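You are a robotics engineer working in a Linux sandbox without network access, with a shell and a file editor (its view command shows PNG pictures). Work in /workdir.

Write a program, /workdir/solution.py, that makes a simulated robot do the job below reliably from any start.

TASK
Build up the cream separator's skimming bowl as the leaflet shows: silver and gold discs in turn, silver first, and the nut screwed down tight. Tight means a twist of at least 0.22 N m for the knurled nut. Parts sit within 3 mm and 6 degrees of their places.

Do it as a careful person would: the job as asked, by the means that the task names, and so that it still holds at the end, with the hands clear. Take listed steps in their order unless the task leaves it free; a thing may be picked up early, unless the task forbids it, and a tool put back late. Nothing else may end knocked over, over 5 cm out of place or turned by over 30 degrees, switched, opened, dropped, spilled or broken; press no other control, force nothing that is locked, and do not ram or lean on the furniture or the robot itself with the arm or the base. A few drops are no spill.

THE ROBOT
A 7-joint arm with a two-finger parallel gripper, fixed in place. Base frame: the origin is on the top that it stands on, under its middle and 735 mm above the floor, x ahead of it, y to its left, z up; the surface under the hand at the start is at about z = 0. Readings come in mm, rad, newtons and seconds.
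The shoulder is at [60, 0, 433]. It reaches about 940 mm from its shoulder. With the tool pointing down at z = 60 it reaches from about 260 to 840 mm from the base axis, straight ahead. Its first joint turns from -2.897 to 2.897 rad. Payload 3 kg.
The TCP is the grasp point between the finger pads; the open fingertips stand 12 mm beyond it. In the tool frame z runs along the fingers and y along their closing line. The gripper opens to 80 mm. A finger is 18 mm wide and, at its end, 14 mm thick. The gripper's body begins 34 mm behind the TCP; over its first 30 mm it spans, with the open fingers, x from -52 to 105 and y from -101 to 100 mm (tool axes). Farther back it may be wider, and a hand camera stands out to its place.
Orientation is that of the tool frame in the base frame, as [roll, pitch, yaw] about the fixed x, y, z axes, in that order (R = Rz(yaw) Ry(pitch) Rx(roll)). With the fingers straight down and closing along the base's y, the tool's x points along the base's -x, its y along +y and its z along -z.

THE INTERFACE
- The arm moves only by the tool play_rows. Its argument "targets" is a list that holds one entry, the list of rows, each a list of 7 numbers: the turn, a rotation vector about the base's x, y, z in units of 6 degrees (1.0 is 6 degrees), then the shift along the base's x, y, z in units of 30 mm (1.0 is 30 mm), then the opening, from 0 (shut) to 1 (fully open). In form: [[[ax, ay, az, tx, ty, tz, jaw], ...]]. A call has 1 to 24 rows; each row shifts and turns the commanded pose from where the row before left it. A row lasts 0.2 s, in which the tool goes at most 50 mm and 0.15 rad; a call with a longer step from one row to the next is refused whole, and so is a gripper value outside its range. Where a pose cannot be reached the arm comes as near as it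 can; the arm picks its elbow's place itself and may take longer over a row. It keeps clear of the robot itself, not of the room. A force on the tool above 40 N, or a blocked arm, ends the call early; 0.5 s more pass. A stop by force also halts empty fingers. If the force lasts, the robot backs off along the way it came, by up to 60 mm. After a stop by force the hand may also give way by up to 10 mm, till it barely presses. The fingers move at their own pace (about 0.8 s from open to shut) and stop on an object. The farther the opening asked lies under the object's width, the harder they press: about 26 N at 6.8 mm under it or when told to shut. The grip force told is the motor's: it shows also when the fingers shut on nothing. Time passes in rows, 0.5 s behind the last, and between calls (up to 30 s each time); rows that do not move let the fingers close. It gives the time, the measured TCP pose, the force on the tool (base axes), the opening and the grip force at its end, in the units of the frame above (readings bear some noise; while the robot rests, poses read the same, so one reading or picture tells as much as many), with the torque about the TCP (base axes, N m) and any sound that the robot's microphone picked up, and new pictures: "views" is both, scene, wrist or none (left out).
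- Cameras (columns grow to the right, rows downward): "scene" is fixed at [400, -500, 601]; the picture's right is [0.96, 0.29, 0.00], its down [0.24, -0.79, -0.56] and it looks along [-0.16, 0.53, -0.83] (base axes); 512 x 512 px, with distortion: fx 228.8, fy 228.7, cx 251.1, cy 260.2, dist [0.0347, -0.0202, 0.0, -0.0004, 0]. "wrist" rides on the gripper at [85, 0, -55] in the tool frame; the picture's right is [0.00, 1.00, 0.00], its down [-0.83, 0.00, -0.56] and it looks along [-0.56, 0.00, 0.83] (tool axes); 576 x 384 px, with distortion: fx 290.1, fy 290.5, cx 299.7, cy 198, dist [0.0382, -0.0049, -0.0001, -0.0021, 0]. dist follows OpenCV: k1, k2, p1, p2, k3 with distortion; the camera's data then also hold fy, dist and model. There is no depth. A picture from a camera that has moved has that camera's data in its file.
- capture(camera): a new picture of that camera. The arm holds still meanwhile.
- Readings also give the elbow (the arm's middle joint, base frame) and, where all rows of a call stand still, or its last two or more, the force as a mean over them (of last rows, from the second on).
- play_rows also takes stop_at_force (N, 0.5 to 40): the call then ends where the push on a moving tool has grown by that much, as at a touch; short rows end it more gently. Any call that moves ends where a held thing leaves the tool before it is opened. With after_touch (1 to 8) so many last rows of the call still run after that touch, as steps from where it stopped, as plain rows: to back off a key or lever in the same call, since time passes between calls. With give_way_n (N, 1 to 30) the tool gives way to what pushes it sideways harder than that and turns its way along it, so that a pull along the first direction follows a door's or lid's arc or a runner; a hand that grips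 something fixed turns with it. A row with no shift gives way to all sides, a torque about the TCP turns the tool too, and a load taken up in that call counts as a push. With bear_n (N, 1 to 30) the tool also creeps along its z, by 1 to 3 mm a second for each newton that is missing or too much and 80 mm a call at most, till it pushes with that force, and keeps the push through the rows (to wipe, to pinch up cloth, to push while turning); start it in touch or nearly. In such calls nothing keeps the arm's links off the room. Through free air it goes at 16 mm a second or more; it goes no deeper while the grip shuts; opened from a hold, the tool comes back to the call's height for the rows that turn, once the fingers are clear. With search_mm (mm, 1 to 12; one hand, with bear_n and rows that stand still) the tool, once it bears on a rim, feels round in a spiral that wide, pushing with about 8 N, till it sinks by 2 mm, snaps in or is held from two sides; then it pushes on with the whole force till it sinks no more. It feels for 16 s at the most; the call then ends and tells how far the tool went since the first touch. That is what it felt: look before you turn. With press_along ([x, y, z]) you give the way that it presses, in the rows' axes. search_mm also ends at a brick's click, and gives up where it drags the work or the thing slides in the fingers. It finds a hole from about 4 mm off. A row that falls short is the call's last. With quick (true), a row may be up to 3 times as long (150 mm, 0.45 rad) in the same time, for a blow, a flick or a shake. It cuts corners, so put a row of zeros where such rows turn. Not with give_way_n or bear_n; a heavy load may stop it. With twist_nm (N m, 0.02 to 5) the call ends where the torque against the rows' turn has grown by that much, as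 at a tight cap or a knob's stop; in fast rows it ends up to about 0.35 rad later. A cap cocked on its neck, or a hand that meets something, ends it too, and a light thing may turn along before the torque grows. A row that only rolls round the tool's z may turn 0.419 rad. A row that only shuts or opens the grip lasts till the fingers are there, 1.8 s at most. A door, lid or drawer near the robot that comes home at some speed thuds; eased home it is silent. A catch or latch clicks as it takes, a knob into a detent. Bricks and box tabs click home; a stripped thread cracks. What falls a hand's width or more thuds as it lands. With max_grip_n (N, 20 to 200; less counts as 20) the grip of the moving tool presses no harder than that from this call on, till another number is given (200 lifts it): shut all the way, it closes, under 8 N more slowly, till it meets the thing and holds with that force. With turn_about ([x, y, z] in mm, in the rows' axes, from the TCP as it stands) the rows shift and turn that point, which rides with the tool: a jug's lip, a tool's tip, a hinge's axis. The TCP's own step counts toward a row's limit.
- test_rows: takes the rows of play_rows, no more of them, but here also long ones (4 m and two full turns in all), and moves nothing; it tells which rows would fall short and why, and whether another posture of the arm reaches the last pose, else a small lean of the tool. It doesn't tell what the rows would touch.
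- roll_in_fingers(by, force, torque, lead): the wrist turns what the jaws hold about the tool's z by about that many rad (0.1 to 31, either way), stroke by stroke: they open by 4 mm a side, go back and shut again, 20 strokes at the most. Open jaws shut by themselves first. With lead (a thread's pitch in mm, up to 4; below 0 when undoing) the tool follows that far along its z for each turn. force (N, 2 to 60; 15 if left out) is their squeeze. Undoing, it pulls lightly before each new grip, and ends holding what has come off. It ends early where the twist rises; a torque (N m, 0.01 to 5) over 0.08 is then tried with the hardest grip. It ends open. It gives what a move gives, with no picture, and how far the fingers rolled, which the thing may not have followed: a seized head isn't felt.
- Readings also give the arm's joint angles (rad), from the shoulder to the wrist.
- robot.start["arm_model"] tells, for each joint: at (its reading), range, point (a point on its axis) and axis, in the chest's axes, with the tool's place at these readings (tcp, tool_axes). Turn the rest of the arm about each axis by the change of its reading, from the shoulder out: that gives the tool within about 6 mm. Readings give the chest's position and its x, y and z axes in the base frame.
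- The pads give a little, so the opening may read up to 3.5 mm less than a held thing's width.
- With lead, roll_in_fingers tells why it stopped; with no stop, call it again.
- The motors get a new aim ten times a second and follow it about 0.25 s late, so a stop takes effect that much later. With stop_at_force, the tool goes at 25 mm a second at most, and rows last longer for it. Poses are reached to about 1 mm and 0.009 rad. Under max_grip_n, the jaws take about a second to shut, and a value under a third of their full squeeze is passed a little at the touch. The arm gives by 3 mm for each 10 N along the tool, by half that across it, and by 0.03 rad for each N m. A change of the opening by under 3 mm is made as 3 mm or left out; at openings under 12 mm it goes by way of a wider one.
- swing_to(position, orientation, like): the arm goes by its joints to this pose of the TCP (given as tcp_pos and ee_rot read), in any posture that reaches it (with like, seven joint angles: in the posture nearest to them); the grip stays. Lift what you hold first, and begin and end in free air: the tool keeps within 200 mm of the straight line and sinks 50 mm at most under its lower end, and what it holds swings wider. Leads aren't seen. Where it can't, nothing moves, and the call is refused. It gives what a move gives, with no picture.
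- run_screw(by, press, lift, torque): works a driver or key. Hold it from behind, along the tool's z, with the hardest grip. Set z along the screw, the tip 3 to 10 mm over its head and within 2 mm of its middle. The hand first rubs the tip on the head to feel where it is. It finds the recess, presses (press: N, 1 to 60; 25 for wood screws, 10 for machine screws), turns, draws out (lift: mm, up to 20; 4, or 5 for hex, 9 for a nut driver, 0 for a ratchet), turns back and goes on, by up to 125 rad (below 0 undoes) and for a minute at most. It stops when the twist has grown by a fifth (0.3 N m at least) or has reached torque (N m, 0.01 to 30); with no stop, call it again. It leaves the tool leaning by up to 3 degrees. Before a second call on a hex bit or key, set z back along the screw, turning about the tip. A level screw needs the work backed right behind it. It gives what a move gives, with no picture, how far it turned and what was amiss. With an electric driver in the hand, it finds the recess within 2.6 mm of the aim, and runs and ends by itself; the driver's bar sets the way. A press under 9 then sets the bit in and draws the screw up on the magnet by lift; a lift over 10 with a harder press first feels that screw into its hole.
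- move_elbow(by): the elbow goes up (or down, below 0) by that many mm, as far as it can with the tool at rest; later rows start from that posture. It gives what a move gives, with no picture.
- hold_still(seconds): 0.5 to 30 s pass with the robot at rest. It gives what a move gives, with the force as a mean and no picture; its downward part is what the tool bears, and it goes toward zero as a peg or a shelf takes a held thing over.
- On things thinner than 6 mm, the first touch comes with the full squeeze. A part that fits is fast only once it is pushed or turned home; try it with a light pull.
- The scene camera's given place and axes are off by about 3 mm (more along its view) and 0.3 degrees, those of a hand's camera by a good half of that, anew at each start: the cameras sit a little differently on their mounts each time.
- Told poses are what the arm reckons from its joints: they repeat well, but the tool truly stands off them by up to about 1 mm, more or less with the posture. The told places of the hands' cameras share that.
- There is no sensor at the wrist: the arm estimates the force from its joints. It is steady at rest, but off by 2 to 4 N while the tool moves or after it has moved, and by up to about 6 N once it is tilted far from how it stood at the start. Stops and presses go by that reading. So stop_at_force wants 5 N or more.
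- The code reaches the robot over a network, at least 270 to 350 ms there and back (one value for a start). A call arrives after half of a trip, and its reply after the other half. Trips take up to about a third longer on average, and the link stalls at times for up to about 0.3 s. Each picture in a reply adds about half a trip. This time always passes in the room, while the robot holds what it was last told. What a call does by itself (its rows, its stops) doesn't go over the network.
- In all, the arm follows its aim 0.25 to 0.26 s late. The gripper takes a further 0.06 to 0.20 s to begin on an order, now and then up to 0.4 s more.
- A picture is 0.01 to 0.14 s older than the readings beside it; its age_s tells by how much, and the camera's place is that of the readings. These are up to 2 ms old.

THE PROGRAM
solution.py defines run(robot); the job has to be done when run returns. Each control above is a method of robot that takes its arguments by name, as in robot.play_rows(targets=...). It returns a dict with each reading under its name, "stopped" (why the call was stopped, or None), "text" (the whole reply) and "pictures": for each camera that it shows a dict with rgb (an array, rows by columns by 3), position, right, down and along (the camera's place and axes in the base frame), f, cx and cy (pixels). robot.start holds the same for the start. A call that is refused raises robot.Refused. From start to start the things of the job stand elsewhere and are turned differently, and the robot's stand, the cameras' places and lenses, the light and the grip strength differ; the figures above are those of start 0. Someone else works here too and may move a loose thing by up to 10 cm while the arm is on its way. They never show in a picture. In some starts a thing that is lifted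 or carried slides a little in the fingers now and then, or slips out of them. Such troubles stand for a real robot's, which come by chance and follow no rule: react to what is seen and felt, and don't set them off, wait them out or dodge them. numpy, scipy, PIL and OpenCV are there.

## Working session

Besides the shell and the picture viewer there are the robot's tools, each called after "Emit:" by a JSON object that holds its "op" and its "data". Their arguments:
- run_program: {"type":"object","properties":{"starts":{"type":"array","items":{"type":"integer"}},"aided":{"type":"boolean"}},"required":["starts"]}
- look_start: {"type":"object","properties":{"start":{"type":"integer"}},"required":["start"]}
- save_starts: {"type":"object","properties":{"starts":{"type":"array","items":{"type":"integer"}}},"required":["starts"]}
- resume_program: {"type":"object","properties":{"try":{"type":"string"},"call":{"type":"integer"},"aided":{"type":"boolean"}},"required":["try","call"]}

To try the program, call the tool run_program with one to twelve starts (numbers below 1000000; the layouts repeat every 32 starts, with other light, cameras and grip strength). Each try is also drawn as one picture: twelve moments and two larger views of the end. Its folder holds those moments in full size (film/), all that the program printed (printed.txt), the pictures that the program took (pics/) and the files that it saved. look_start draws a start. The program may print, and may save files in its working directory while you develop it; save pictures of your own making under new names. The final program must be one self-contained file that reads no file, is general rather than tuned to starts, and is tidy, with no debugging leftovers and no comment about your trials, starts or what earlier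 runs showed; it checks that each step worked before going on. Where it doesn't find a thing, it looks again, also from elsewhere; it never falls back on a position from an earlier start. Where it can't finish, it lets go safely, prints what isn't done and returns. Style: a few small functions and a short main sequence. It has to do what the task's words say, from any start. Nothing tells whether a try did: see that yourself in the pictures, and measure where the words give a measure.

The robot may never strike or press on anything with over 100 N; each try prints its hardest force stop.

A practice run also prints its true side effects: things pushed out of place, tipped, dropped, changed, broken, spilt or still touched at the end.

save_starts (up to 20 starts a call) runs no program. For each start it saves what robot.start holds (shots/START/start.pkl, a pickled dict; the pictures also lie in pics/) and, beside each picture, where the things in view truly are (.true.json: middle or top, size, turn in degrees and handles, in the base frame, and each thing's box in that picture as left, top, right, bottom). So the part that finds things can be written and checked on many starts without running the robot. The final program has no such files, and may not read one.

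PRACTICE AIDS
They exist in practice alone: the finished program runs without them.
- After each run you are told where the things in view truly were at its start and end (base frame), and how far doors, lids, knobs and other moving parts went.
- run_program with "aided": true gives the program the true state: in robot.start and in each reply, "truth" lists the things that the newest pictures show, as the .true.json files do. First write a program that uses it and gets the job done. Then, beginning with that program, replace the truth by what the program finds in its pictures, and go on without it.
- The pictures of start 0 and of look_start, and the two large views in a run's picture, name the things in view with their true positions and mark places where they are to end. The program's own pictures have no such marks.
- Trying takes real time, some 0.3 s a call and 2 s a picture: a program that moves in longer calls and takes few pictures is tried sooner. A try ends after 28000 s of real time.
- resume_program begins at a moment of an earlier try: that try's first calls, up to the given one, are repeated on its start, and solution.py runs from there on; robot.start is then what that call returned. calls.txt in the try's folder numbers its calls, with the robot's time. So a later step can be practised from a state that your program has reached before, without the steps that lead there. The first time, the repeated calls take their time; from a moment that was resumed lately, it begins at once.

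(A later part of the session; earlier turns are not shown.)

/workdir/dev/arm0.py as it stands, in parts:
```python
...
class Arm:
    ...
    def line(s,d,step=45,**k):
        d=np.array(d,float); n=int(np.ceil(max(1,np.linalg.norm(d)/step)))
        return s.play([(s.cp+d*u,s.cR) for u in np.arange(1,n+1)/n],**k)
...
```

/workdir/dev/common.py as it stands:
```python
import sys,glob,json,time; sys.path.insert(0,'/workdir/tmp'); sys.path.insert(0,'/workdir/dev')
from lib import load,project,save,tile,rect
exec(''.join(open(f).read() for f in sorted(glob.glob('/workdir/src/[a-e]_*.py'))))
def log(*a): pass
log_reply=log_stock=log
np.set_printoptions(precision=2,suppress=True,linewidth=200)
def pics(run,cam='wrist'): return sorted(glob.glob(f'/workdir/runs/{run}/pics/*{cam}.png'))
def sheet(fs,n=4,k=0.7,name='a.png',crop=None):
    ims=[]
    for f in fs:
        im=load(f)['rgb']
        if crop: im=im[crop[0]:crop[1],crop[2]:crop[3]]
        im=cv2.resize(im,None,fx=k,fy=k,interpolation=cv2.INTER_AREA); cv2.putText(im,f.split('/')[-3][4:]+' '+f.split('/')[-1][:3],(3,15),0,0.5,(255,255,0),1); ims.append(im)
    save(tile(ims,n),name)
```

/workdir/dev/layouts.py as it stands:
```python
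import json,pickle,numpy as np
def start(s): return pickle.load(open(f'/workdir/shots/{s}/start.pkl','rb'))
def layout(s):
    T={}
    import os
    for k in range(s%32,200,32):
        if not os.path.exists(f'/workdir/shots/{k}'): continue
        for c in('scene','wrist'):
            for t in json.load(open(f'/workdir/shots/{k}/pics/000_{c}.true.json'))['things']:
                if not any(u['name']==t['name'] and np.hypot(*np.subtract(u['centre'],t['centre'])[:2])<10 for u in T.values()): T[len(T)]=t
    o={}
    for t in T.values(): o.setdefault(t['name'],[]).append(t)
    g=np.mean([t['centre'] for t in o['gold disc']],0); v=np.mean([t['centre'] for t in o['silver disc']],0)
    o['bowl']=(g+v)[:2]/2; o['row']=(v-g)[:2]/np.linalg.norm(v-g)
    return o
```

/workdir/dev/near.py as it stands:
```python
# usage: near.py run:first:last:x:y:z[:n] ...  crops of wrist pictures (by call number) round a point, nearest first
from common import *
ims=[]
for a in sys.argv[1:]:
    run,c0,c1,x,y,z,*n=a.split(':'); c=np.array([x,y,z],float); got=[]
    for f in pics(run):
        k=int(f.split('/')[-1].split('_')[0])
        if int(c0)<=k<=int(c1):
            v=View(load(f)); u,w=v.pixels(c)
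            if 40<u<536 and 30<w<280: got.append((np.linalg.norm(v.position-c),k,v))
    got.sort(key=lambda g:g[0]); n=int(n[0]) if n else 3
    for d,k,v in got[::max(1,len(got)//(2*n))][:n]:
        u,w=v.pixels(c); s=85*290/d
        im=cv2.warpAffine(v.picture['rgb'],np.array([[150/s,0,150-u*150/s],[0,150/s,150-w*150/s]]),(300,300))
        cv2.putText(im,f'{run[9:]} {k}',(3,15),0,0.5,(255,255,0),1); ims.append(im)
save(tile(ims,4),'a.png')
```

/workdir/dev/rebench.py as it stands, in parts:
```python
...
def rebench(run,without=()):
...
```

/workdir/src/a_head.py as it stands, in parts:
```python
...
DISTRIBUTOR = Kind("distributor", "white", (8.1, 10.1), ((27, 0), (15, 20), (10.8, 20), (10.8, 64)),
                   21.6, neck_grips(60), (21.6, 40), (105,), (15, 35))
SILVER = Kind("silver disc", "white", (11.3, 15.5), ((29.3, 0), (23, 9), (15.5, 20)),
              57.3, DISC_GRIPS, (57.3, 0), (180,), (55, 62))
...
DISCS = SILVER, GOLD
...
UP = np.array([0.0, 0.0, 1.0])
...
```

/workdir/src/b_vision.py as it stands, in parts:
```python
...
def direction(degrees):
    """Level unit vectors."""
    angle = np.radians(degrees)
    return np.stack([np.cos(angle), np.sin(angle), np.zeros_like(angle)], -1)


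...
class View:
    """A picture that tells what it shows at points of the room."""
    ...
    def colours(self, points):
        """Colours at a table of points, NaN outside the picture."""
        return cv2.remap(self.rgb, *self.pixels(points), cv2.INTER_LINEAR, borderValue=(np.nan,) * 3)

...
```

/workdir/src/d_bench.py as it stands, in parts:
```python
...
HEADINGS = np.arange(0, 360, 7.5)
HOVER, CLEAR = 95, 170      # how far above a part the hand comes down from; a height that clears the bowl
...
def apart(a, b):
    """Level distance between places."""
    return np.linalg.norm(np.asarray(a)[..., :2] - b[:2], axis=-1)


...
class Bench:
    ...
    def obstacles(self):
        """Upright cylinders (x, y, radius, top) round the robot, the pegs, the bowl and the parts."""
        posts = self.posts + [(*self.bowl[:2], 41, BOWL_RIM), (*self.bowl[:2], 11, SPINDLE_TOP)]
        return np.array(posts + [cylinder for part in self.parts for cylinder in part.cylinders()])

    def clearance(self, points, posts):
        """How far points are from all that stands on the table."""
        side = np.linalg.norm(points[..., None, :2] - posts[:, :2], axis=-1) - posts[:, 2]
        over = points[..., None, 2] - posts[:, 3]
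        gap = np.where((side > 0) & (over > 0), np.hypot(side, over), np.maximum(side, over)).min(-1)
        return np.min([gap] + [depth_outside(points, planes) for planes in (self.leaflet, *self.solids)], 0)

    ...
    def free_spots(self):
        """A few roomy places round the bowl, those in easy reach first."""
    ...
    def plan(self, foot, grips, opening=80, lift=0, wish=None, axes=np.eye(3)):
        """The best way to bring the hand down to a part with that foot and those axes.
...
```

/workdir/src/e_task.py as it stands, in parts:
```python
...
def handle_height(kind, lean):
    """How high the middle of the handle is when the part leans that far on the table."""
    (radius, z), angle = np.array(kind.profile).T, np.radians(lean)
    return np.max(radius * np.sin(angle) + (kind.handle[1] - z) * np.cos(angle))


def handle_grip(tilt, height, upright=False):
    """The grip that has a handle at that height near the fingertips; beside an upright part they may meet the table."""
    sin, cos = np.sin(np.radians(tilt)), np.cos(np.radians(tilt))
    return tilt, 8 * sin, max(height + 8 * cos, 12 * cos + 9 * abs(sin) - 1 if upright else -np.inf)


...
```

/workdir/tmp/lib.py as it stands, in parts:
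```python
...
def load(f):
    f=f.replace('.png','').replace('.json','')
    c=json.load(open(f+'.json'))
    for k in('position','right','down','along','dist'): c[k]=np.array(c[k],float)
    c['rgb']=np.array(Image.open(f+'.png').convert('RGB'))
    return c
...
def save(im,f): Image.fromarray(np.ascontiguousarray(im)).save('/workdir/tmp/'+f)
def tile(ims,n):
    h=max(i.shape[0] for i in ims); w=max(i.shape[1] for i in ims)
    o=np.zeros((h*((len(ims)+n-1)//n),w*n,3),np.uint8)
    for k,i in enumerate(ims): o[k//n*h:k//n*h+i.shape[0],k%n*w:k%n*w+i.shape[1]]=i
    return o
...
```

Emit:
{"op": "run_program", "data": {"starts": [218,219,220,221,222,223,224,225,226,227], "aided": true}}

```text
start 218: the program ran to its end; ended at 990 s after 431 calls; force stops 0; side effects: none; picture: runs/045_start218/film.png
truly, at the start (base frame, mm): milk distributor middle [334.0, 396.0, 32.0], turned -151.0 degrees; silver disc middle [714.0, 523.0, 36.0], turned -135.0 degrees; silver disc middle [778.0, 460.0, 36.0], turned -135.0 degrees; silver disc middle [650.0, 460.0, 36.0], turned -135.0 degrees; silver disc middle [714.0, 396.0, 36.0], turned -135.0 degrees; gold disc middle [361.0, 170.0, 36.0], turned -135.0 degrees; gold disc middle [424.0, 106.0, 36.0], turned -135.0 degrees; gold disc middle [297.0, 106.0, 36.0], turned -135.0 degrees; gold disc middle [361.0, 42.0, 36.0], turned -135.0 degrees; top disc middle [504.0, 526.0, 16.0], turned -113.0 degrees; bowl hood middle [667.0, 242.0, 38.0], turned -174.0 degrees; knurled nut middle [535.0, -77.0, 9.0], turned 46.0 degrees; bowl bottom middle [537.0, 283.0, 66.0], turned -135.0 degrees; skimming bowl leaflet middle [793.0, 98.0, 133.0], turned -139.0 degrees
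truly, at the end (base frame, mm): bowl hood middle [538.0, 283.0, 70.0], turned -169.0 degrees; knurled nut middle [538.0, 283.0, 127.0], turned -154.0 degrees; bowl bottom middle [538.0, 283.0, 66.0], turned -135.0 degrees; skimming bowl leaflet middle [793.0, 98.0, 133.0], turned -139.0 degrees
The bowl is built up and its nut is tight.
end t 990.0

start 219: the program ran to its end; ended at 4115 s after 1352 calls; force stops 0; side effects: none; picture: runs/045_start219/film.png
truly, at the start (base frame, mm): milk distributor middle [280.0, 519.0, 32.0], turned -1.0 degrees; silver disc middle [285.0, 425.0, 36.0], turned -90.0 degrees; silver disc middle [375.0, 425.0, 36.0], turned -90.0 degrees; silver disc middle [285.0, 335.0, 36.0], turned -90.0 degrees; silver disc middle [375.0, 335.0, 36.0], turned -90.0 degrees; gold disc middle [285.0, -75.0, 36.0], turned -90.0 degrees; gold disc middle [375.0, -75.0, 36.0], turned -90.0 degrees; gold disc middle [285.0, -165.0, 36.0], turned -90.0 degrees; gold disc middle [375.0, -165.0, 36.0], turned -90.0 degrees; top disc middle [352.0, 241.0, 16.0], turned -141.0 degrees; bowl hood middle [466.0, 132.0, 38.0], turned -19.0 degrees; knurled nut middle [445.0, -23.0, 9.0], turned 86.0 degrees; bowl bottom middle [330.0, 130.0, 66.0], turned -90.0 degrees
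truly, at the end (base frame, mm): 
Stopped: a silver disc is not to be found, or cannot be stood up. Not done: silver disc, gold disc, silver disc, gold disc, top disc, hood, nut, tightening
end t 4115.1

start 220: the program ran to its end; ended at 672 s after 287 calls; force stops 0; side effects: none; picture: runs/045_start220/film.png
truly, at the start (base frame, mm): milk distributor middle [199.0, 552.0, 32.0], turned 160.0 degrees; silver disc middle [285.0, 725.0, 36.0], turned -90.0 degrees; silver disc middle [375.0, 725.0, 36.0], turned -90.0 degrees; silver disc middle [285.0, 635.0, 36.0], turned -90.0 degrees; silver disc middle [375.0, 635.0, 36.0], turned -90.0 degrees; gold disc middle [285.0, 225.0, 36.0], turned -90.0 degrees; gold disc middle [375.0, 225.0, 36.0], turned -90.0 degrees; gold disc middle [285.0, 135.0, 36.0], turned -90.0 degrees; gold disc middle [375.0, 135.0, 36.0], turned -90.0 degrees; top disc middle [180.0, 361.0, 16.0], turned -160.0 degrees; bowl hood middle [454.0, 480.0, 38.0], turned 77.0 degrees; knurled nut middle [498.0, 100.0, 9.0], turned 154.0 degrees; bowl bottom middle [330.0, 430.0, 66.0], turned -90.0 degrees
truly, at the end (base frame, mm): milk distributor middle [330.0, 429.0, 64.0], turned 138.0 degrees; silver disc middle [330.0, 429.0, 68.0], turned -4.0 degrees; gold disc middle [332.0, 423.0, 109.0], turned -107.0 degrees; top disc middle [180.0, 361.0, 16.0], turned -160.0 degrees; bowl hood middle [454.0, 480.0, 38.0], turned 77.0 degrees; knurled nut middle [498.0, 100.0, 9.0], turned 154.0 degrees; washing soda tin middle [670.0, -170.0, 65.0], turned -90.0 degrees
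Stopped: a gold disc is not to be found, or cannot be stood up. Not done: gold disc, top disc, hood, nut, tightening
end t 671.6

start 221: the program ran to its end; ended at 1281 s after 512 calls; force stops 0; side effects: none; picture: runs/045_start221/film.png
truly, at the start (base frame, mm): milk distributor middle [143.0, 499.0, 32.0], turned -141.0 degrees; silver disc middle [235.0, 725.0, 36.0], turned -90.0 degrees; silver disc middle [325.0, 725.0, 36.0], turned -90.0 degrees; silver disc middle [235.0, 635.0, 36.0], turned -90.0 degrees; silver disc middle [325.0, 635.0, 36.0], turned -90.0 degrees; gold disc middle [235.0, 225.0, 36.0], turned -90.0 degrees; gold disc middle [325.0, 225.0, 36.0], turned -90.0 degrees; gold disc middle [235.0, 135.0, 36.0], turned -90.0 degrees; gold disc middle [325.0, 135.0, 36.0], turned -90.0 degrees; top disc middle [424.0, 433.0, 16.0], turned 160.0 degrees; bowl hood middle [446.0, 254.0, 38.0], turned -103.0 degrees; knurled nut middle [178.0, 334.0, 9.0], turned 107.0 degrees
truly, at the end (base frame, mm): bowl hood middle [279.0, 429.0, 70.0], turned -76.0 degrees; knurled nut middle [280.0, 430.0, 127.0], turned -73.0 degrees; bowl bottom middle [280.0, 430.0, 66.0], turned -90.0 degrees; skimming bowl leaflet middle [608.0, 509.0, 133.0], turned -91.0 degrees
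The bowl is built up and its nut is tight.
end t 1280.6

start 222: the program ran to its end; ended at 870 s after 399 calls; force stops 0; side effects: none; picture: runs/045_start222/film.png
truly, at the start (base frame, mm): milk distributor middle [486.0, 257.0, 32.0], turned -169.0 degrees; silver disc middle [714.0, 382.0, 36.0], turned -135.0 degrees; silver disc middle [778.0, 318.0, 36.0], turned -135.0 degrees; silver disc middle [650.0, 318.0, 36.0], turned -135.0 degrees; silver disc middle [714.0, 255.0, 36.0], turned -135.0 degrees; gold disc middle [361.0, 28.0, 36.0], turned -135.0 degrees; gold disc middle [424.0, -35.0, 36.0], turned -135.0 degrees; gold disc middle [297.0, -35.0, 36.0], turned -135.0 degrees; gold disc middle [361.0, -99.0, 36.0], turned -135.0 degrees; top disc middle [506.0, -103.0, 16.0], turned 158.0 degrees; bowl hood middle [683.0, 137.0, 38.0], turned 91.0 degrees; knurled nut middle [293.0, -177.0, 9.0], turned 104.0 degrees; bowl bottom middle [537.0, 142.0, 66.0], turned -135.0 degrees
truly, at the end (base frame, mm): bowl hood middle [538.0, 141.0, 70.0], turned 147.0 degrees; knurled nut middle [537.0, 141.0, 127.0], turned 37.0 degrees; bowl bottom middle [537.0, 141.0, 66.0], turned -135.0 degrees; skimming bowl leaflet middle [702.0, -154.0, 133.0], turned -136.0 degrees
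The bowl is built up and its nut is tight.
end t 870.1

start 223: the program ran to its end; ended at 1068 s after 451 calls; force stops 0; side effects: none; picture: runs/045_start223/film.png
truly, at the start (base frame, mm): milk distributor middle [415.0, 132.0, 32.0], turned 44.0 degrees; silver disc middle [785.0, 382.0, 36.0], turned -135.0 degrees; silver disc middle [849.0, 318.0, 36.0], turned -135.0 degrees; silver disc middle [721.0, 318.0, 36.0], turned -135.0 degrees; silver disc middle [785.0, 255.0, 36.0], turned -135.0 degrees; gold disc middle [431.0, 28.0, 36.0], turned -135.0 degrees; gold disc middle [495.0, -35.0, 36.0], turned -135.0 degrees; gold disc middle [368.0, -35.0, 36.0], turned -135.0 degrees; gold disc middle [431.0, -99.0, 36.0], turned -135.0 degrees; top disc middle [421.0, 231.0, 16.0], turned -43.0 degrees; bowl hood middle [709.0, 72.0, 38.0], turned 0.0 degrees; knurled nut middle [341.0, 102.0, 9.0], turned -152.0 degrees; bowl bottom middle [608.0, 141.0, 66.0], turned -135.0 degrees
truly, at the end (base frame, mm): bowl hood middle [608.0, 142.0, 70.0], turned 163.0 degrees; knurled nut middle [608.0, 142.0, 127.0], turned 124.0 degrees; bowl bottom middle [608.0, 142.0, 66.0], turned -135.0 degrees; skimming bowl leaflet middle [851.0, -51.0, 133.0], turned -138.0 degrees
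The bowl is built up and its nut is tight.
end t 1067.9

start 224: the program ran to its end; ended at 938 s after 434 calls; force stops 1, the hardest at 40 N; side effects: none; picture: runs/045_start224/film.png
truly, at the start (base frame, mm): milk distributor middle [319.0, -349.0, 32.0], turned -85.0 degrees; silver disc middle [675.0, -185.0, 36.0], turned 180.0 degrees; silver disc middle [675.0, -275.0, 36.0], turned 180.0 degrees; silver disc middle [585.0, -185.0, 36.0], turned 180.0 degrees; silver disc middle [585.0, -275.0, 36.0], turned 180.0 degrees; gold disc middle [175.0, -185.0, 36.0], turned 180.0 degrees; gold disc middle [175.0, -275.0, 36.0], turned 180.0 degrees; gold disc middle [85.0, -185.0, 36.0], turned 180.0 degrees; gold disc middle [85.0, -275.0, 36.0], turned 180.0 degrees; top disc middle [278.0, -84.0, 16.0], turned -169.0 degrees; bowl hood middle [387.0, -88.0, 38.0], turned -73.0 degrees; knurled nut middle [458.0, -330.0, 9.0], turned 55.0 degrees; bowl bottom middle [380.0, -230.0, 66.0], turned 180.0 degrees; skimming bowl leaflet middle [378.0, -521.0, 133.0], turned 177.0 degrees
truly, at the end (base frame, mm): bowl hood middle [380.0, -230.0, 70.0], turned -99.0 degrees; knurled nut middle [380.0, -230.0, 127.0], turned 180.0 degrees; bowl bottom middle [380.0, -230.0, 66.0], turned -180.0 degrees; skimming bowl leaflet middle [378.0, -524.0, 133.0], turned 176.0 degrees
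The bowl is built up and its nut is tight.
end t 937.8

start 225: the program ran to its end; ended at 947 s after 422 calls; force stops 0; side effects: none; picture: runs/045_start225/film.png
truly, at the start (base frame, mm): milk distributor middle [387.0, 472.0, 32.0], turned -28.0 degrees; silver disc middle [235.0, 775.0, 36.0], turned -90.0 degrees; silver disc middle [325.0, 775.0, 36.0], turned -90.0 degrees; silver disc middle [235.0, 685.0, 36.0], turned -90.0 degrees; silver disc middle [325.0, 685.0, 36.0], turned -90.0 degrees; gold disc middle [235.0, 275.0, 36.0], turned -90.0 degrees; gold disc middle [325.0, 275.0, 36.0], turned -90.0 degrees; gold disc middle [235.0, 185.0, 36.0], turned -90.0 degrees; gold disc middle [325.0, 185.0, 36.0], turned -90.0 degrees; top disc middle [138.0, 401.0, 16.0], turned -13.0 degrees; bowl hood middle [392.0, 584.0, 38.0], turned -171.0 degrees; knurled nut middle [187.0, 113.0, 9.0], turned -36.0 degrees; bowl bottom middle [280.0, 480.0, 66.0], turned -90.0 degrees; skimming bowl leaflet middle [563.0, 599.0, 133.0], turned -85.0 degrees
truly, at the end (base frame, mm): gold disc middle [264.0, 326.0, 17.0], turned 110.0 degrees; bowl hood middle [280.0, 480.0, 70.0], turned 81.0 degrees; knurled nut middle [280.0, 480.0, 127.0], turned 18.0 degrees; bowl bottom middle [280.0, 480.0, 66.0], turned -90.0 degrees; skimming bowl leaflet middle [563.0, 599.0, 133.0], turned -85.0 degrees
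The bowl is built up and its nut is tight.
end t 947.3

start 226: the program ran to its end; ended at 3962 s after 1282 calls; force stops 0; side effects: none; picture: runs/045_start226/film.png
truly, at the start (base frame, mm): milk distributor middle [110.0, 438.0, 32.0], turned -1.0 degrees; silver disc middle [285.0, 725.0, 36.0], turned -90.0 degrees; silver disc middle [375.0, 725.0, 36.0], turned -90.0 degrees; silver disc middle [285.0, 635.0, 36.0], turned -90.0 degrees; silver disc middle [375.0, 635.0, 36.0], turned -90.0 degrees; gold disc middle [285.0, 225.0, 36.0], turned -90.0 degrees; gold disc middle [375.0, 225.0, 36.0], turned -90.0 degrees; gold disc middle [285.0, 135.0, 36.0], turned -90.0 degrees; gold disc middle [375.0, 135.0, 36.0], turned -90.0 degrees; top disc middle [251.0, 538.0, 16.0], turned -69.0 degrees; bowl hood middle [393.0, 534.0, 38.0], turned 172.0 degrees; knurled nut middle [192.0, 370.0, 9.0], turned 126.0 degrees; bowl bottom middle [330.0, 430.0, 66.0], turned -90.0 degrees
truly, at the end (base frame, mm): gold disc middle [375.0, 225.0, 36.0], turned -90.0 degrees; gold disc middle [285.0, 135.0, 36.0], turned -90.0 degrees; gold disc middle [375.0, 135.0, 36.0], turned -90.0 degrees; knurled nut middle [192.0, 370.0, 9.0], turned 126.0 degrees; washing soda tin middle [670.0, -170.0, 65.0], turned -90.0 degrees
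Stopped: a silver disc is not to be found, or cannot be stood up. Not done: silver disc, gold disc, silver disc, gold disc, silver disc, gold disc, top disc, hood, nut, tightening
end t 3962.0

start 227: the program ran to its end; ended at 1592 s after 597 calls; force stops 0; side effects: none; picture: runs/045_start227/film.png
truly, at the start (base frame, mm): milk distributor middle [294.0, 653.0, 32.0], turned 2.0 degrees; silver disc middle [285.0, 525.0, 36.0], turned -90.0 degrees; silver disc middle [375.0, 525.0, 36.0], turned -90.0 degrees; silver disc middle [285.0, 435.0, 36.0], turned -90.0 degrees; silver disc middle [375.0, 435.0, 36.0], turned -90.0 degrees; gold disc middle [285.0, 25.0, 36.0], turned -90.0 degrees; gold disc middle [375.0, 25.0, 36.0], turned -90.0 degrees; gold disc middle [285.0, -65.0, 36.0], turned -90.0 degrees; gold disc middle [375.0, -65.0, 36.0], turned -90.0 degrees; top disc middle [107.0, 322.0, 16.0], turned -44.0 degrees; bowl hood middle [511.0, 458.0, 38.0], turned -169.0 degrees; knurled nut middle [488.0, 41.0, 9.0], turned -68.0 degrees; skimming bowl leaflet middle [641.0, 162.0, 133.0], turned -91.0 degrees; bowl bottom middle [330.0, 230.0, 66.0], turned -90.0 degrees
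truly, at the end (base frame, mm): gold disc middle [331.0, 231.0, 72.0], turned -36.0 degrees; top disc middle [319.0, 233.0, 114.0], turned -112.0 degrees; bowl hood middle [512.0, 461.0, 38.0], turned -170.0 degrees; knurled nut middle [488.0, 41.0, 9.0], turned -68.0 degrees; washing soda tin middle [670.0, -370.0, 65.0], turned -90.0 degrees
Stopped: a top disc is not to be found, or cannot be stood up. Not done: top disc, hood, nut, tightening
end t 1592.0
```

```bash
cd /workdir; python dev/dn.py 045 all | cut -c1-230; grep -n "SLIPPED\|LANDED\|on spindle\|RESULT\|grasp\|in hand\|STUCK\| new " runs/045_start225/log.txt | cut -c1-210 | sed -n 12,90p
```

```text
== 045_start218 The bowl is built up and its nut is tight.
  89 dist (438,360,18) r125 t105 F105/0.52 A24/0.23 >15 => ok 131 s
  370 gold (451,204,10) r117 t0  => ok 42 s
  479 gold (449,200,10) r121 t0 (410,254,10) r130 t0  => ok 49 s
  662 top (518,445,16) r163 t0  => ok 36 s
  721 hood (538,283,70) r1 t0  => ok 4 s
  752 nut (433,209,9) r128 t180 F180/0.83 >180 F180/0.84 >90 P! F90/0.77 >10 => ok 236 s
== 045_start219 Stopped: a silver disc is not to be found, or cannot be stood up
  86 dist (323,231,32) r101 t0  => ok 41 s
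  274 gold (342,5,10) r126 t0  => ok 43 s
  341 silv (270,257,10) r140 t180 F180/0.79 >180 F180/0.83 >180 F180/0.84 >180 F180/0.84 >180 F180/0.83 >180 F180/0.83 >180 F180/0.83 >180 F180/ => FAIL 3774 s
== 045_start220 Stopped: a gold disc is not to be found, or cannot be stood up
  86 dist (232,524,32) r138 t0  => ok 39 s
  386 silv (347,514,15) r86 t11  => ok 40 s
  450 gold (332,423,109) r6 t62  => FAIL 222 s
== 045_start221 The bowl is built up and its nut is tight.
  95 dist (190,471,32) r98 t0  => ok 40 s
  249 silv (270,562,10) r131 t0  => ok 48 s
  321 gold F180/0.78 >180 F180/0.82 >55 F180/0.82 >55 => ok 227 s
  774 top (483,434,20) r203 t116 F115/0.87 >30 => ok 128 s
  926 hood (290,417,103) r18 t29 F90/0.00 A48/0.02 F180/0.11 A48/0.68 >0 P! stuck => ok 208 s
  1155 nut (196,330,16) r132 t90 F90/0.67 >10 => ok 123 s
== 045_start222 The bowl is built up and its nut is tight.
  85 dist (441,289,18) r176 t105 F105/0.32 A24/0.14 >15 => ok 129 s
  238 silv (629,236,10) r132 t0  => ok 41 s
  532 silv (506,253,10) r116 t0  => ok 42 s
  634 top (525,-11,16) r153 t0  => ok 37 s
  692 hood (784,98,36) r252 t90 F90/0.84 >0 => ok 118 s
  834 nut (390,-56,21) r246 t0  => ok 34 s
== 045_start223 The bowl is built up and its nut is tight.
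  90 dist (485,131,32) r123 t0  => ok 41 s
  201 gold F180/0.84 >62 T! F180/0.84 >55 => ok 167 s
  602 gold F180/0.75 >180 F180/0.84 >55 => ok 180 s
  805 top (510,190,16) r108 t0  => ok 40 s
  867 hood (802,112,36) r197 t90 F90/0.77 >27 stuck => ok 137 s
  1029 nut (415,121,9) r193 t0  => ok 37 s
== 045_start224 The bowl is built up and its nut is tight.
  85 dist (317,-308,36) r99 t9 F105/0.12 A0/0.58 >0 P! => ok 151 s
  260 silv (512,-239,10) r133 t0  => ok 41 s
  490 gold (237,-209,10) r144 t180 F180/0.84 >55 => ok 143 s
  793 top (308,-135,16) r120 t0  => ok 43 s
  861 hood (380,-230,70) r1 t0  => ok 4 s
  886 nut (671,-404,9) r339 t0  => ok 50 s
== 045_start225 The bowl is built up and its nut is tight.
  88 dist (357,506,32) r82 t0  => ok 38 s
  151 silv (248,608,10) r132 t0  => ok 48 s
  388 gold (279,479,112) r1 t53  => ok 7 s
  552 top (-62,654,21) r383 t115 F115/0.77 >30 => ok 160 s
  753 hood (385,563,34) r134 t113 F114/0.76 >15 => ok 126 s
  902 nut (-110,298,9) r430 t0  => ok 43 s
== 045_start226 Stopped: a silver disc is not to be found, or cannot be stood up
  89 dist (190,440,32) r141 t0  => ok 37 s
  235 silv F180/0.68 >180 F180/0.68 >180 F180/0.69 >180 F180/0.69 >180 F180/0.69 >180 F180/0.68 >180 F180/0.68 >180 F180/ => FAIL 3727 s
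== 045_start227 Stopped: a top disc is not to be found, or cannot be stood up
  97 dist (334,480,30) r251 t105 F105/0.49 A36/0.29 >0 => ok 131 s
  471 silv (399,487,22) r267 t180 (459,285,10) r141 t0 (349,352,10) r124 t0  => ok 41 s
  886 silv (497,157,10) r182 t180 (349,352,10) r124 t0 F180/0.84 >62 => ok 142 s
  1229 top (319,233,114) r11 t54 F115/0.09 A36/0.06 F115/0.14 A24/0.10 F115/0.08 A24/0.37 F115/0.10 A36/0.22 => FAIL 363 s
43:51 new nut [187.69 113.05 17.0]
61:83 grasp 21.10 ([0.19 0.02 0.0] 0.85 0.10) (milk distributor (387.00 472.00 32.00) 0 (0.00 64.00))
66:88 SLIPPED (test) distributor at [339.6, 476.6, 176.0] F[0.5, -1.0, 0.5] w37.1  
68:89 new distributor [356.13 505.72 64.0]
69:89 LANDED (((357.00 506.00 32.00) 0 (0.00 64.00)))
85:105 grasp 21.10 ([-0.15 0.02 0.0] 0.90 0.04) (milk distributor (357.00 506.00 32.00) 0 (0.00 64.00))
92:111 in hand [-0.03 -0.01 0.0] (0.96 -0.07) err ([0.11 -0.31 -0.42] 0)
97:120 in hand [-0.1 -0.0 0.0] (0.52 0.17) err ([-0.02 0.26 0.03] 0)
103:126 on spindle distributor ([0.61 0.33 0.0] 0.58 0.06) (milk distributor (280.00 480.00 64.00) 0 (32.00 96.00))
104:126 RESULT ok distributor
124:144 grasp 57.60 ([-0.44 -0.16 0.0] 0.97 0.13) (silver disc (235.00 685.00 36.00) 0 (26.00 46.00))
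129:151 SLIPPED (test) silver disc at [285.3, 520.4, 148.8] F[-0.5, 0.2, -1.3] w72.8  
132:154 LANDED (((235.00 775.00 36.00) 0 (26.00 46.00)) ((325.00 775.00 36.00) 0 (26.00 46.00)) ((248.00 608.00 10.00) 0 (0.00 21.00)) ((325.00 685.00 36.00) 0 (26.00 46.00)))
136:157 new silver disc [247.81 608.07 20.0]
155:175 grasp 57.80 ([-0.07 0.2 0.0] 0.97 0.10) (silver disc (235.00 775.00 36.00) 0 (26.00 46.00))
162:182 in hand [-0.01 0.02 0.0] (0.90 0.00) err ([-1.17 -0.01 0.7] 0)
167:191 in hand [1.07 0.19 -1.0] (0.55 0.03) err ([-1.5 -0.42 0.42] 1)
173:199 on spindle silver disc ([0.66 -0.43 0.0] 0.45 0.13) (silver disc (281.00 480.00 45.00) 0 (35.00 55.00))
174:199 RESULT ok silver disc
194:216 grasp 57.60 ([-0.39 -0.07 0.0] 0.80 0.14) (gold disc (235.00 275.00 36.00) 0 (26.00 46.00))
201:223 in hand [0.01 -0.03 0.0] (0.88 0.05) err ([-0.45 -0.23 0.13] 0)
206:231 in hand [0.0 0.0 0.0] None err ([-0.57 0.18 0.23] 0)
212:239 on spindle gold disc ([0.41 -0.02 0.0] 0.47 0.31) (gold disc (281.00 480.00 49.00) 0 (39.00 59.00))
231:256 grasp 57.60 ([-0.33 0.45 0.0] 0.96 0.15) (silver disc (325.00 686.00 36.00) 0 (26.00 46.00))
238:263 in hand [0.0 0.0 0.0] (0.96 -0.01) err ([-1.12 0.18 -0.01] 0)
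243:272 in hand [0.09 -0.02 0.0] (0.56 -0.07) err ([-0.87 0.06 0.5] 0)
249:280 on spindle silver disc ([0.43 0.02 0.0] 0.54 0.15) (silver disc (281.00 480.00 53.00) 0 (43.00 63.00))
268:297 grasp 57.50 ([-0.3 0.07 0.0] 0.82 0.22) (gold disc (325.00 275.00 36.00) 0 (26.00 47.00))
275:304 in hand [0.0 -0.01 0.0] (0.81 0.05) err ([-1.12 -0.19 -0.18] 0)
280:312 in hand [0.0 0.0 0.0] None err ([-0.33 0.33 -0.88] 0)
286:319 on spindle gold disc ([0.44 -0.33 1.5] 0.54 0.14) (gold disc (281.00 480.00 57.00) 0 (47.00 67.00))
304:338 grasp 57.10 ([-0.66 -0.23 0.0] 0.95 0.15) (silver disc (324.00 775.00 36.00) 0 (26.00 46.00))
311:345 in hand [-1.0 0.76 -1.0] (0.90 0.00) err ([-1.4 0.52 0.93] 3)
316:353 in hand [-0.95 0.74 -2.0] (0.65 0.08) err ([-1.67 0.58 -0.17] 3)
322:361 on spindle silver disc ([0.34 0.59 0.0] 0.54 0.18) (silver disc (281.00 480.00 61.00) 0 (51.00 71.00))
343:380 grasp 57.10 ([-1.09 0.8 0.0] 0.85 0.17) (gold disc (324.00 186.00 36.00) 0 (26.00 46.00))
350:388 SLIPPED (test) gold disc at [270.3, 477.7, 149.5] F[1.6, 0.5, 0.4] w72.2  
353:391 LANDED (((281.00 480.00 49.00) 0 (39.00 59.00)) ((281.00 480.00 57.00) 0 (47.00 67.00)) ((235.00 185.00 36.00) 0 (26.00 46.00)) ((279.00 479.00 112.00) 53 (73.00 150.00)))
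357:395 on spindle gold disc ([0.66 -1.2 0.0] 0.31 0.36) (silver disc (281.00 480.00 61.00) 0 (51.00 71.00))
358:395 RESULT ok gold disc
387:416 new silver disc [233.91 576.6 20.0]
388:416 LANDED (((281.00 480.00 45.00) 0 (35.00 55.00)) ((281.00 480.00 61.00) 0 (51.00 71.00)) ((234.00 577.00 10.00) 0 (0.00 21.00)) ((281.00 480.00 53.00) 0 (43.00 63.00)))
405:433 grasp 56.10 ([-0.7 0.24 0.0] 0.94 0.25) (silver disc (234.00 577.00 10.00) 0 (0.00 21.00))
412:439 in hand [0.06 -0.2 0.0] (0.94 -0.00) err ([-0.13 -0.87 0.03] 1)
416:444 in hand [0.07 -0.28 0.0] (0.93 0.02) err ([-0.72 -0.26 -0.46] 1)
417:444 STUCK silver disc at [279.4, 481.4, 126.3] F[1.4, 2.6, 1.7] w56.3  
420:463 in hand [-0.06 0.18 1.0] (0.94 -0.05) err ([-0.96 -0.6 -0.32] 0)
425:467 in hand [-0.08 0.26 1.0] (0.79 -0.07) err ([-0.24 -0.45 0.53] 0)
430:475 in hand [-0.06 0.26 1.0] (0.64 -0.10) err ([-0.54 -0.34 -0.57] 0)
436:482 on spindle silver disc ([-0.35 -1.62 0.0] 0.58 -0.03) (silver disc (280.00 480.00 65.00) 0 (54.00 75.00))
453:498 grasp 57.60 ([-0.6 0.14 0.0] 0.61 -0.23) (gold disc (235.00 185.00 36.00) 0 (26.00 46.00))
460:505 in hand [0.31 -0.17 1.0] (0.82 0.26) err ([-1.0 0.33 0.87] 0)
465:513 in hand [0.38 -0.18 1.0] (0.72 0.29) err ([-0.12 -0.37 0.47] 0)
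471:520 on spindle gold disc ([-0.45 0.08 4.5] 0.24 0.17) (gold disc (280.00 480.00 68.00) 0 (58.00 79.00))
475:524 on spindle gold disc ([-0.25 0.22 3.0] 0.27 0.15) (gold disc (280.00 480.00 68.00) 0 (58.00 79.00))
479:530 on spindle gold disc ([0.94 -1.94 0.0] 0.66 -0.15) (gold disc (280.00 480.00 68.00) 0 (58.00 79.00))
496:545 grasp 29.90 ([-0.25 -0.26 0.0] 0.72 0.18) (top disc (138.00 400.00 16.00) 0 (0.00 33.00))
503:552 SLIPPED (test) top disc at [263.3, 481.3, 178.8] F[1.4, -0.2, 0.3] w44.0  
505:553 LANDED (((-62.00 654.00 21.00) 115 (-21.00 63.00)))
509:556 on spindle top disc None (milk distributor (280.00 480.00 64.00) 0 (32.00 96.00))
513:562 on spindle top disc None (milk distributor (280.00 480.00 64.00) 0 (32.00 96.00))
517:568 on spindle top disc None (milk distributor (280.00 480.00 64.00) 0 (32.00 96.00))
584:675 new top disc [118.63 518.67 32.5]
601:691 grasp 29.60 ([-0.11 0.79 0.0] 0.78 0.06) (top disc (119.00 519.00 16.00) 0 (0.00 33.00))
608:698 in hand [-0.04 -0.02 0.0] (0.67 0.04) err ([-0.51 0.42 0.29] 0)
613:706 in hand [0.21 0.42 -3.0] (0.26 0.18) err ([-0.38 0.67 12.59] 0)
619:712 on spindle top disc ([2.14 -0.27 0.0] 0.43 -0.02) (milk distributor (280.00 480.00 64.00) 0 (32.00 96.00))
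620:712 RESULT ok top disc
637:727 grasp 40.50 ([0.62 0.8 0.0] 0.85 -0.22) (bowl hood (392.00 585.00 38.00) 0 (0.00 76.00))
639:729 SLIPPED hood at [392.0, 585.9, 135.5] F[1.7, -0.1, -0.3] w0.0 stopped in row 5: the held thing left the tool 
643:733 new hood [388.8 610.64 76.0]
644:733 LANDED (((389.00 611.00 38.00) 0 (0.00 76.00)))
660:748 grasp 40.10 ([0.62 0.03 0.0] 0.86 -0.26) (bowl hood (389.00 611.00 38.00) 0 (0.00 76.00))
665:753 SLIPPED (test) hood at [330.6, 538.5, 197.1] F[1.4, 0.4, 0.6] w55.1  ['heard: thud']
667:754 LANDED (((385.00 563.00 34.00) 113 (-26.00 94.00)))
727:841 new hood [114.76 523.34 76.0]
744:857 grasp 40.50 ([-0.41 0.37 0.0] 0.85 -0.14) (bowl hood (115.00 524.00 38.00) 0 (0.00 76.00))
751:864 in hand [0.36 0.03 0.0] (0.91 -0.15) err ([0.01 -0.04 -0.31] 0)
756:873 in hand [0.38 -0.01 0.0] (0.66 -0.14) err ([0.11 -0.38 0.62] 0)
```

```bash
cd /workdir; grep "WAY\|FALLEN" runs/045_start219/log.txt | head -5 | cut -c1-200;  grep "WAY\|FALLEN" runs/045_start226/log.txt | head -5 | cut -c1-200; grep -h "WAY.*180 -> \(55\|62\)" runs/04[235]*/log.txt | cut -c1-120 | head -30; cat dev/t_way.py; cat dev/t_feas.py
```

```text
369 FALLEN silver disc [268.38 257.52 20.0] 180 0 0.79 (silver disc (270.00 257.00 10.00) 180 (0.00 21.00))
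377 WAY silver disc 180 -> 180 tilts 30 30 slant 0.00 [207.81 200.08 0.0]
421 FALLEN silver disc [207.6 200.5 20.0] 180 0 0.83 (silver disc (208.00 201.00 10.00) 180 (0.00 21.00))
421 WAY silver disc 180 -> 180 tilts -30 -30 slant 0.00 [207.81 200.08 0.0]
475 FALLEN silver disc [207.1 199.8 20.0] 180 0 0.84 (silver disc (208.00 200.00 10.00) 180 (0.00 21.00))
275 FALLEN silver disc [326.1 522.96 20.0] 180 0 0.68 None
282 WAY silver disc 180 -> 180 tilts 0 0 slant 0.00 [137.44 480.83 0.0]
315 FALLEN silver disc [326.4 522.8 20.0] 180 0 0.68 None
315 WAY silver disc 180 -> 180 tilts 0 0 slant 0.00 [137.44 480.83 0.0]
357 FALLEN silver disc [325.9 522.7 20.0] 180 0 0.69 None
267 WAY gold disc 180 -> 55 tilts -37.50 87.50 slant 0.00 [172.75 501.26 0.0]
574 WAY gold disc 180 -> 55 tilts -37.50 87.50 slant 0.00 [370.67 338.4 0.0]
381 WAY silver disc 180 -> 55 tilts -37.50 87.50 slant 0.00 [144.4 402.47 0.0]
200 WAY gold disc 180 -> 55 tilts -37.50 87.50 slant 0.00 [46.03 404.19 0.0]
535 WAY silver disc 180 -> 62 tilts -30 88 slant 0.00 [46.03 404.19 0.0]
161 WAY silver disc 180 -> 55 tilts -37.50 87.50 slant 0.00 [637.12 207.38 0.0]
408 WAY gold disc 180 -> 55 tilts -37.50 87.50 slant 0.00 [478.45 85.63 0.0]
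369 WAY silver disc 180 -> 55 tilts -37.50 87.50 slant -0.00 [94.76 303.25 0.0]
395 WAY gold disc 180 -> 55 tilts -37.50 87.50 slant 0.00 [170.38 358.37 0.0]
158 WAY silver disc 180 -> 55 tilts -37.50 87.50 slant 0.00 [138.16 470.24 0.0]
548 WAY gold disc 180 -> 62 tilts -37.50 80.50 slant -0.00 [408.93 275.24 0.0]
251 WAY gold disc 180 -> 55 tilts -37.50 87.50 slant 0.00 [115.72 385.23 0.0]
441 WAY gold disc 180 -> 62 tilts -30 88 slant 0.00 [164.46 523.77 0.0]
273 WAY silver disc 180 -> 55 tilts -37.50 87.50 slant 0.00 [46.02 507.07 0.0]
202 WAY silver disc 180 -> 55 tilts -37.50 87.50 slant 0.00 [107.9 479.65 0.0]
402 WAY gold disc 180 -> 55 tilts -37.50 87.50 slant -0.00 [95.18 508.01 0.0]
445 WAY gold disc 180 -> 55 tilts -37.50 87.50 slant 0.00 [95.18 508.01 0.0]
234 WAY gold disc 180 -> 62 tilts -30 88 slant 0.00 [542.16 299.17 0.0]
264 WAY gold disc 180 -> 55 tilts -37.50 87.50 slant -0.00 [542.16 299.17 0.0]
680 WAY gold disc 180 -> 55 tilts -37.50 87.50 slant -0.00 [542.16 299.17 0.0]
537 WAY gold disc 180 -> 55 tilts -37.50 87.50 slant 0.00 [501.04 -72.43 0.0]
805 WAY silver disc 180 -> 62 tilts -37.50 80.50 slant 0.00 [458.75 175.54 0.0]
934 WAY silver disc 180 -> 62 tilts -37.50 80.50 slant 0.00 [458.75 175.54 0.0]
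from t_feas import *
import t_feas
def trial(arg):
    s,kind,lean=arg
    rng=np.random.default_rng(s*7+lean)
    b=make(s)
    # state at the time that this kind is carried
    while b.todo[0][0] is not kind:
        k,seat=b.todo.pop(0); c=[p for p in b.parts if p.kind is k]
        if c: b.parts.remove(c[0])
        b.posts+=Part(k,b.bowl+(seat+k.height)*UP).cylinders()
    c=[p for p in b.parts if p.kind is kind]
    if not c: return None
    b.parts.remove(c[0])
    for _ in range(200):
        a=rng.random(); p=a*c[0].foot*[1,1,0]+(1-a)*b.bowl+np.r_[rng.normal(size=2)*70,0]
        if kind.profile[0][0]+2<b.clearance(p[None]+5*UP,b.obstacles())[0]<kind.profile[0][0]+20: break
    f=Fallen(p+handle_height(kind,lean)*UP,lean,rng.uniform(0,360),1); seq=[]
    for _ in range(5):
        op=min(80,kind.handle[0]+18); rec=[]
        t_feas.log=lambda *a: rec.append(a) if a[0]=='WAY' else None
        w=next(ways_to_turn(b,kind,f,op),None)
        if not w: return 'X'+'>'.join(seq)
        take,spot,put=w; nl=rec[-1][4]; seq.append(str(nl))
        if nl<90 and nl in kind.rights+(0,): return '>'.join(seq)
        pl=b.plan(spot,[put],op,HOVER)
        ax=Rot.from_euler('ZY',[f.heading,f.lean],degrees=True).apply(UP); ax=pl.tool@take.tool.T@ax
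        assert abs(np.degrees(np.arccos(np.clip(ax[2],-1,1)))-nl)<1 or f.lean==180,(ax,nl,f)
        f=Fallen(spot+handle_height(kind,nl)*UP,nl,np.degrees(np.arctan2(ax[1],ax[0])),1)
    return 'L'+'>'.join(seq)
if __name__=='__main__':
    from multiprocessing import Pool
    with Pool(2) as P:
        for kind in (DISTRIBUTOR,SILVER,TOP_DISC,HOOD,NUT):
            for lean in kind.falls:
                t=time.time(); r=P.map(trial_ if 0 else trial,[(s,kind,lean) for s in range(32)]) if 0 else [trial((s,kind,lean)) for s in range(0,32,2)]
                print(kind.name,lean,dict(Counter(r)),round(time.time()-t),flush=True)
exec(open('/workdir/dev/common.py').read())
from layouts import layout,start
KINDS={'milk distributor':DISTRIBUTOR,'silver disc':SILVER,'gold disc':GOLD,'top disc':TOP_DISC,'bowl hood':HOOD,'knurled nut':NUT}
class Rb: pass
def make(s):
    r=Rb(); r.start=start(s); arm=Arm(r); L=layout(s)
    b=Bench.__new__(Bench); mf=Bench.map_fixtures
    g=globals(); keep={k:g[k] for k in('find_row','find_leaflet','find_wall','find_tin')}
    turn=np.degrees(np.arctan2(*L['row'][::-1])); bowl=np.r_[L['bowl'],0]
    lf=L.get('skimming bowl leaflet')
    if lf: c=np.array(lf[0]['centre'],float); yaw=lf[0]['yaw']
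    else: c=bowl+280*direction(turn-90); yaw=turn
    if direction(yaw-90.)@(c-bowl)<0: yaw+=180
    e=c-96*direction(yaw-90.)
    g['find_row']=lambda v:((*L['bowl'],turn),1); g['find_leaflet']=lambda *a:((e[0],e[1],float(yaw)),1); g['find_wall']=lambda *a:450; g['find_tin']=lambda *a:None
    Bench.__init__(b,arm,[],list(STACK)); g.update(keep)
    for n,k in KINDS.items():
        for t in L.get(n,[]): b.parts.append(Part(k,np.r_[t['centre'][:2],26*(k in DISCS)+k.height].astype(float)))
    for p in b.parts:
        if p.kind in DISCS: b.posts+=[(*p.top[:2],10,47),(*p.top[:2],14.5,36)]
    return b
def feas(s):
    b=make(s); out=[]
    while b.todo:
        kind,seat=b.todo[0]
        c=[p for p in b.parts if p.kind is kind]
        try: plans=[choose_part(b,kind,seat)[::-1]]
        except Trouble: plans=[]
        if plans:
            pl,p=min(plans,key=lambda x:x[0].cost); b.parts.remove(p); out.append(str(kind.grips.index(pl.grip)))
            pass
        elif c:
            p=c[0]; out.append(f'[{kind.name[:4]} {p.top[:2]} r{np.linalg.norm(p.top[:2]-[60,0]):.0f}]'); b.parts.remove(p)
        else: out.append('?')
        b.posts+=Part(kind,b.bowl+(seat+kind.height)*UP).cylinders(); b.todo.pop(0)
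    return f"{s}:{''.join(out)}"
if __name__=='__main__':
    from multiprocessing import Pool
    print(*Pool(2).map(feas,list(map(int,sys.argv[1:])) or range(32)))
```

```bash
cd /workdir; sed -n '/^275 FALLEN/,/^315 FALLEN/p' runs/045_start226/log.txt | grep -v " plan " | cut -c1-170 | head -16; cd dev; python near.py 045_start226:100:170:326:523:15:4; cat > t_219.py <<'EOF'
exec(open('/workdir/dev/rebench.py').read())
b=rebench('045_start219',without=[DISTRIBUTOR])
print([(p.kind.name,p.top.round()) for p in b.parts if p.kind not in DISCS])
print(b.free_spots())
spots=np.vstack([b.bowl + radius * direction(HEADINGS[::2]) for radius in (140, 170, 200,260,320)])
room = np.min([b.clearance(spots + z * UP, b.obstacles()) for z in (0, 80)], 0)
for s,r in zip(spots,room):
    if r>55: print(s.round(),round(r),round(apart(s,b.arm.model.base)),[bool(b.plan(s,[handle_grip(t,handle_height(SILVER,l)+25)],75,HOVER)) for t,l in((87.5,55),(80.5,62))])
EOF
python t_219.py
```

```text
275 FALLEN silver disc [326.1 522.96 20.0] 180 0 0.68 None
282 . at [325.4, 522.7, 170.1] F[0.6, -0.9, 0.0] w75.5   [1.12 0.53 -0.02 2.07 0.02 0.55 -1.92]
282 WAY silver disc 180 -> 180 tilts 0 0 slant 0.00 [137.44 480.83 0.0]
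285 . at [326.9, 522.4, 132.7] F[0.5, -0.7, 0.8] w75.5   [1.13 0.61 -0.03 2.05 0.03 0.47 -1.67]
289 . at [326.4, 522.9, 46.7] F[-0.4, -0.1, 0.0] w75.5   [1.11 0.83 -0.01 1.96 0.02 0.35 -1.66]
291 . at [326.2, 522.8, 38.9] F[0.6, -0.4, 0.4] w75.5   [1.11 0.85 -0.0 1.95 0.01 0.34 -1.66]
293 . at [326.2, 522.9, 39.0] F[0.6, -0.5, 0.5] w0.0   [1.11 0.85 -0.0 1.95 0.02 0.34 -1.66]
293 TAKEN at [326.2, 522.9, 39.0] F[0.6, -0.5, 0.5] w0.0   [326.1 522.96 38.0]
295 . at [326.2, 522.9, 39.0] F[0.4, -0.5, 0.4] w75.8   [1.11 0.85 -0.0 1.95 0.02 0.34 -1.66]
297 . at [326.4, 522.8, 134.2] F[-1.0, 0.2, -0.2] w75.8   [1.12 0.61 -0.02 2.06 0.02 0.47 -1.67]
298 . at [325.8, 522.6, 170.4] F[-0.3, -0.5, 0.1] w75.8   [1.11 0.53 -0.01 2.08 0.02 0.53 -1.66]
304 . at [326.3, 522.7, 170.0] F[-0.3, 0.0, 0.0] w75.8   [1.12 0.53 -0.02 2.07 0.01 0.54 1.74]
306 . at [326.3, 522.7, 170.0] F[-0.4, 0.2, 0.1] w75.8   [1.12 0.53 -0.02 2.07 0.01 0.54 1.74]
309 . at [326.8, 522.6, 169.6] F[0.3, -0.6, -0.1] w75.8   [1.06 0.53 0.04 2.07 -0.04 0.54 0.08]
310 . at [326.6, 522.7, 169.7] F[0.3, -0.4, -0.1] w75.8   [1.06 0.53 0.04 2.07 -0.04 0.54 0.08]
314 . at [326.3, 523.0, 169.8] F[0.3, 0.3, 1.5] w75.8   [1.13 0.53 -0.03 2.07 0.02 0.54 -1.93]
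[('nut', array([444., -23.,  17.])), ('hood', array([464., 132.,  76.])), ('top disc', array([351., 241.,  32.]))]
[array([470.47, 271.5 ,   0.  ]), array([207.81, 200.08,   0.  ]), array([217.98,  44.85,   0.  ])]
[208. 200.   0.] 62 249 [False, False]
[208.  60.   0.] 62 159 [False, False]
[209.  10.   0.] 63 149 [False, False]
[470. 272.   0.] 69 492 [False, True]
[459. 355.   0.] 58 534 [False, False]
[145. 314.   0.] 97 325 [True, True]
[555. 356.   0.] 92 610 [True, True]
[489. 407.   0.] 87 591 [False, False]
[169. 407.   0.] 78 421 [True, True]
[103. 356.   0.] 139 359 [True, True]
[ 52. 290.   0.] 73 290 [True, True]
```

View /workdir/tmp/a.png

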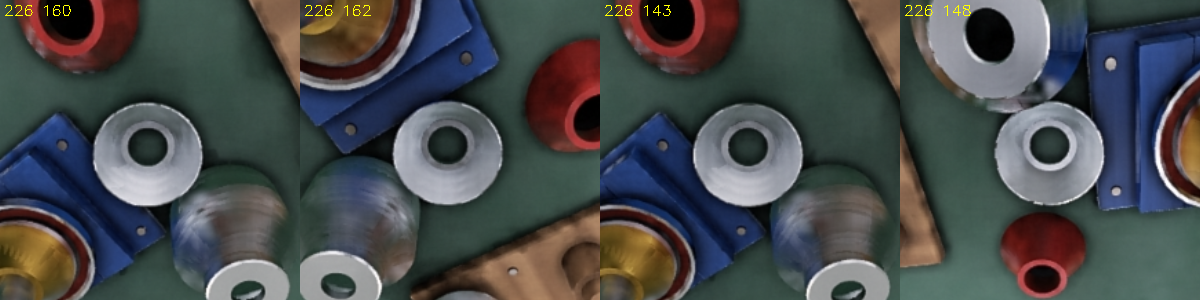

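```bash
cd /workdir/dev; cat > t_hold.py <<'EOF'
exec(open('/workdir/dev/rebench.py').read())
run='045_start226'; b=rebench(run); ME=b.arm.mount_error
V=[View(load(f),ME) for f in pics(run)[:12]]
V=[v for v in V if apart(v.position,b.bowl)<190 and v.position[2]<300]
print([v.position.round() for v in V],b.turn,b.bowl)
ims=[]
g=np.arange(-80,80,0.5)
A,C=np.meshgrid(g,g)
for z in (6,22):
    for v in V[:4]:
        pts=b.bowl+A[...,None]*direction(b.turn)+C[...,None]*direction(b.turn-90)+z*UP
        im=np.uint8(np.clip(np.nan_to_num(v.colours(pts))*1.5,0,255))
        for t in range(-80,81,10):
            k=int((t+80)*2); cv2.line(im,(k,0),(k,8),(255,255,0)); cv2.line(im,(0,k),(8,k),(255,255,0))
        for a,c in ((66,50),(44,44)): cv2.rectangle(im,(160-2*a,160-2*c),(160+2*a,160+2*c),(255,255,0),1)
        ims.append(im)
save(tile(ims,4),'a.png')
EOF
python t_hold.py
```

```text
[array([383., 502., 221.]), array([319., 439., 265.]), array([295., 352., 220.]), array([358., 415., 266.]), array([154., 361., 210.]), array([154., 361., 116.])] 89.98 [330.63 429.06   0.  ]
```

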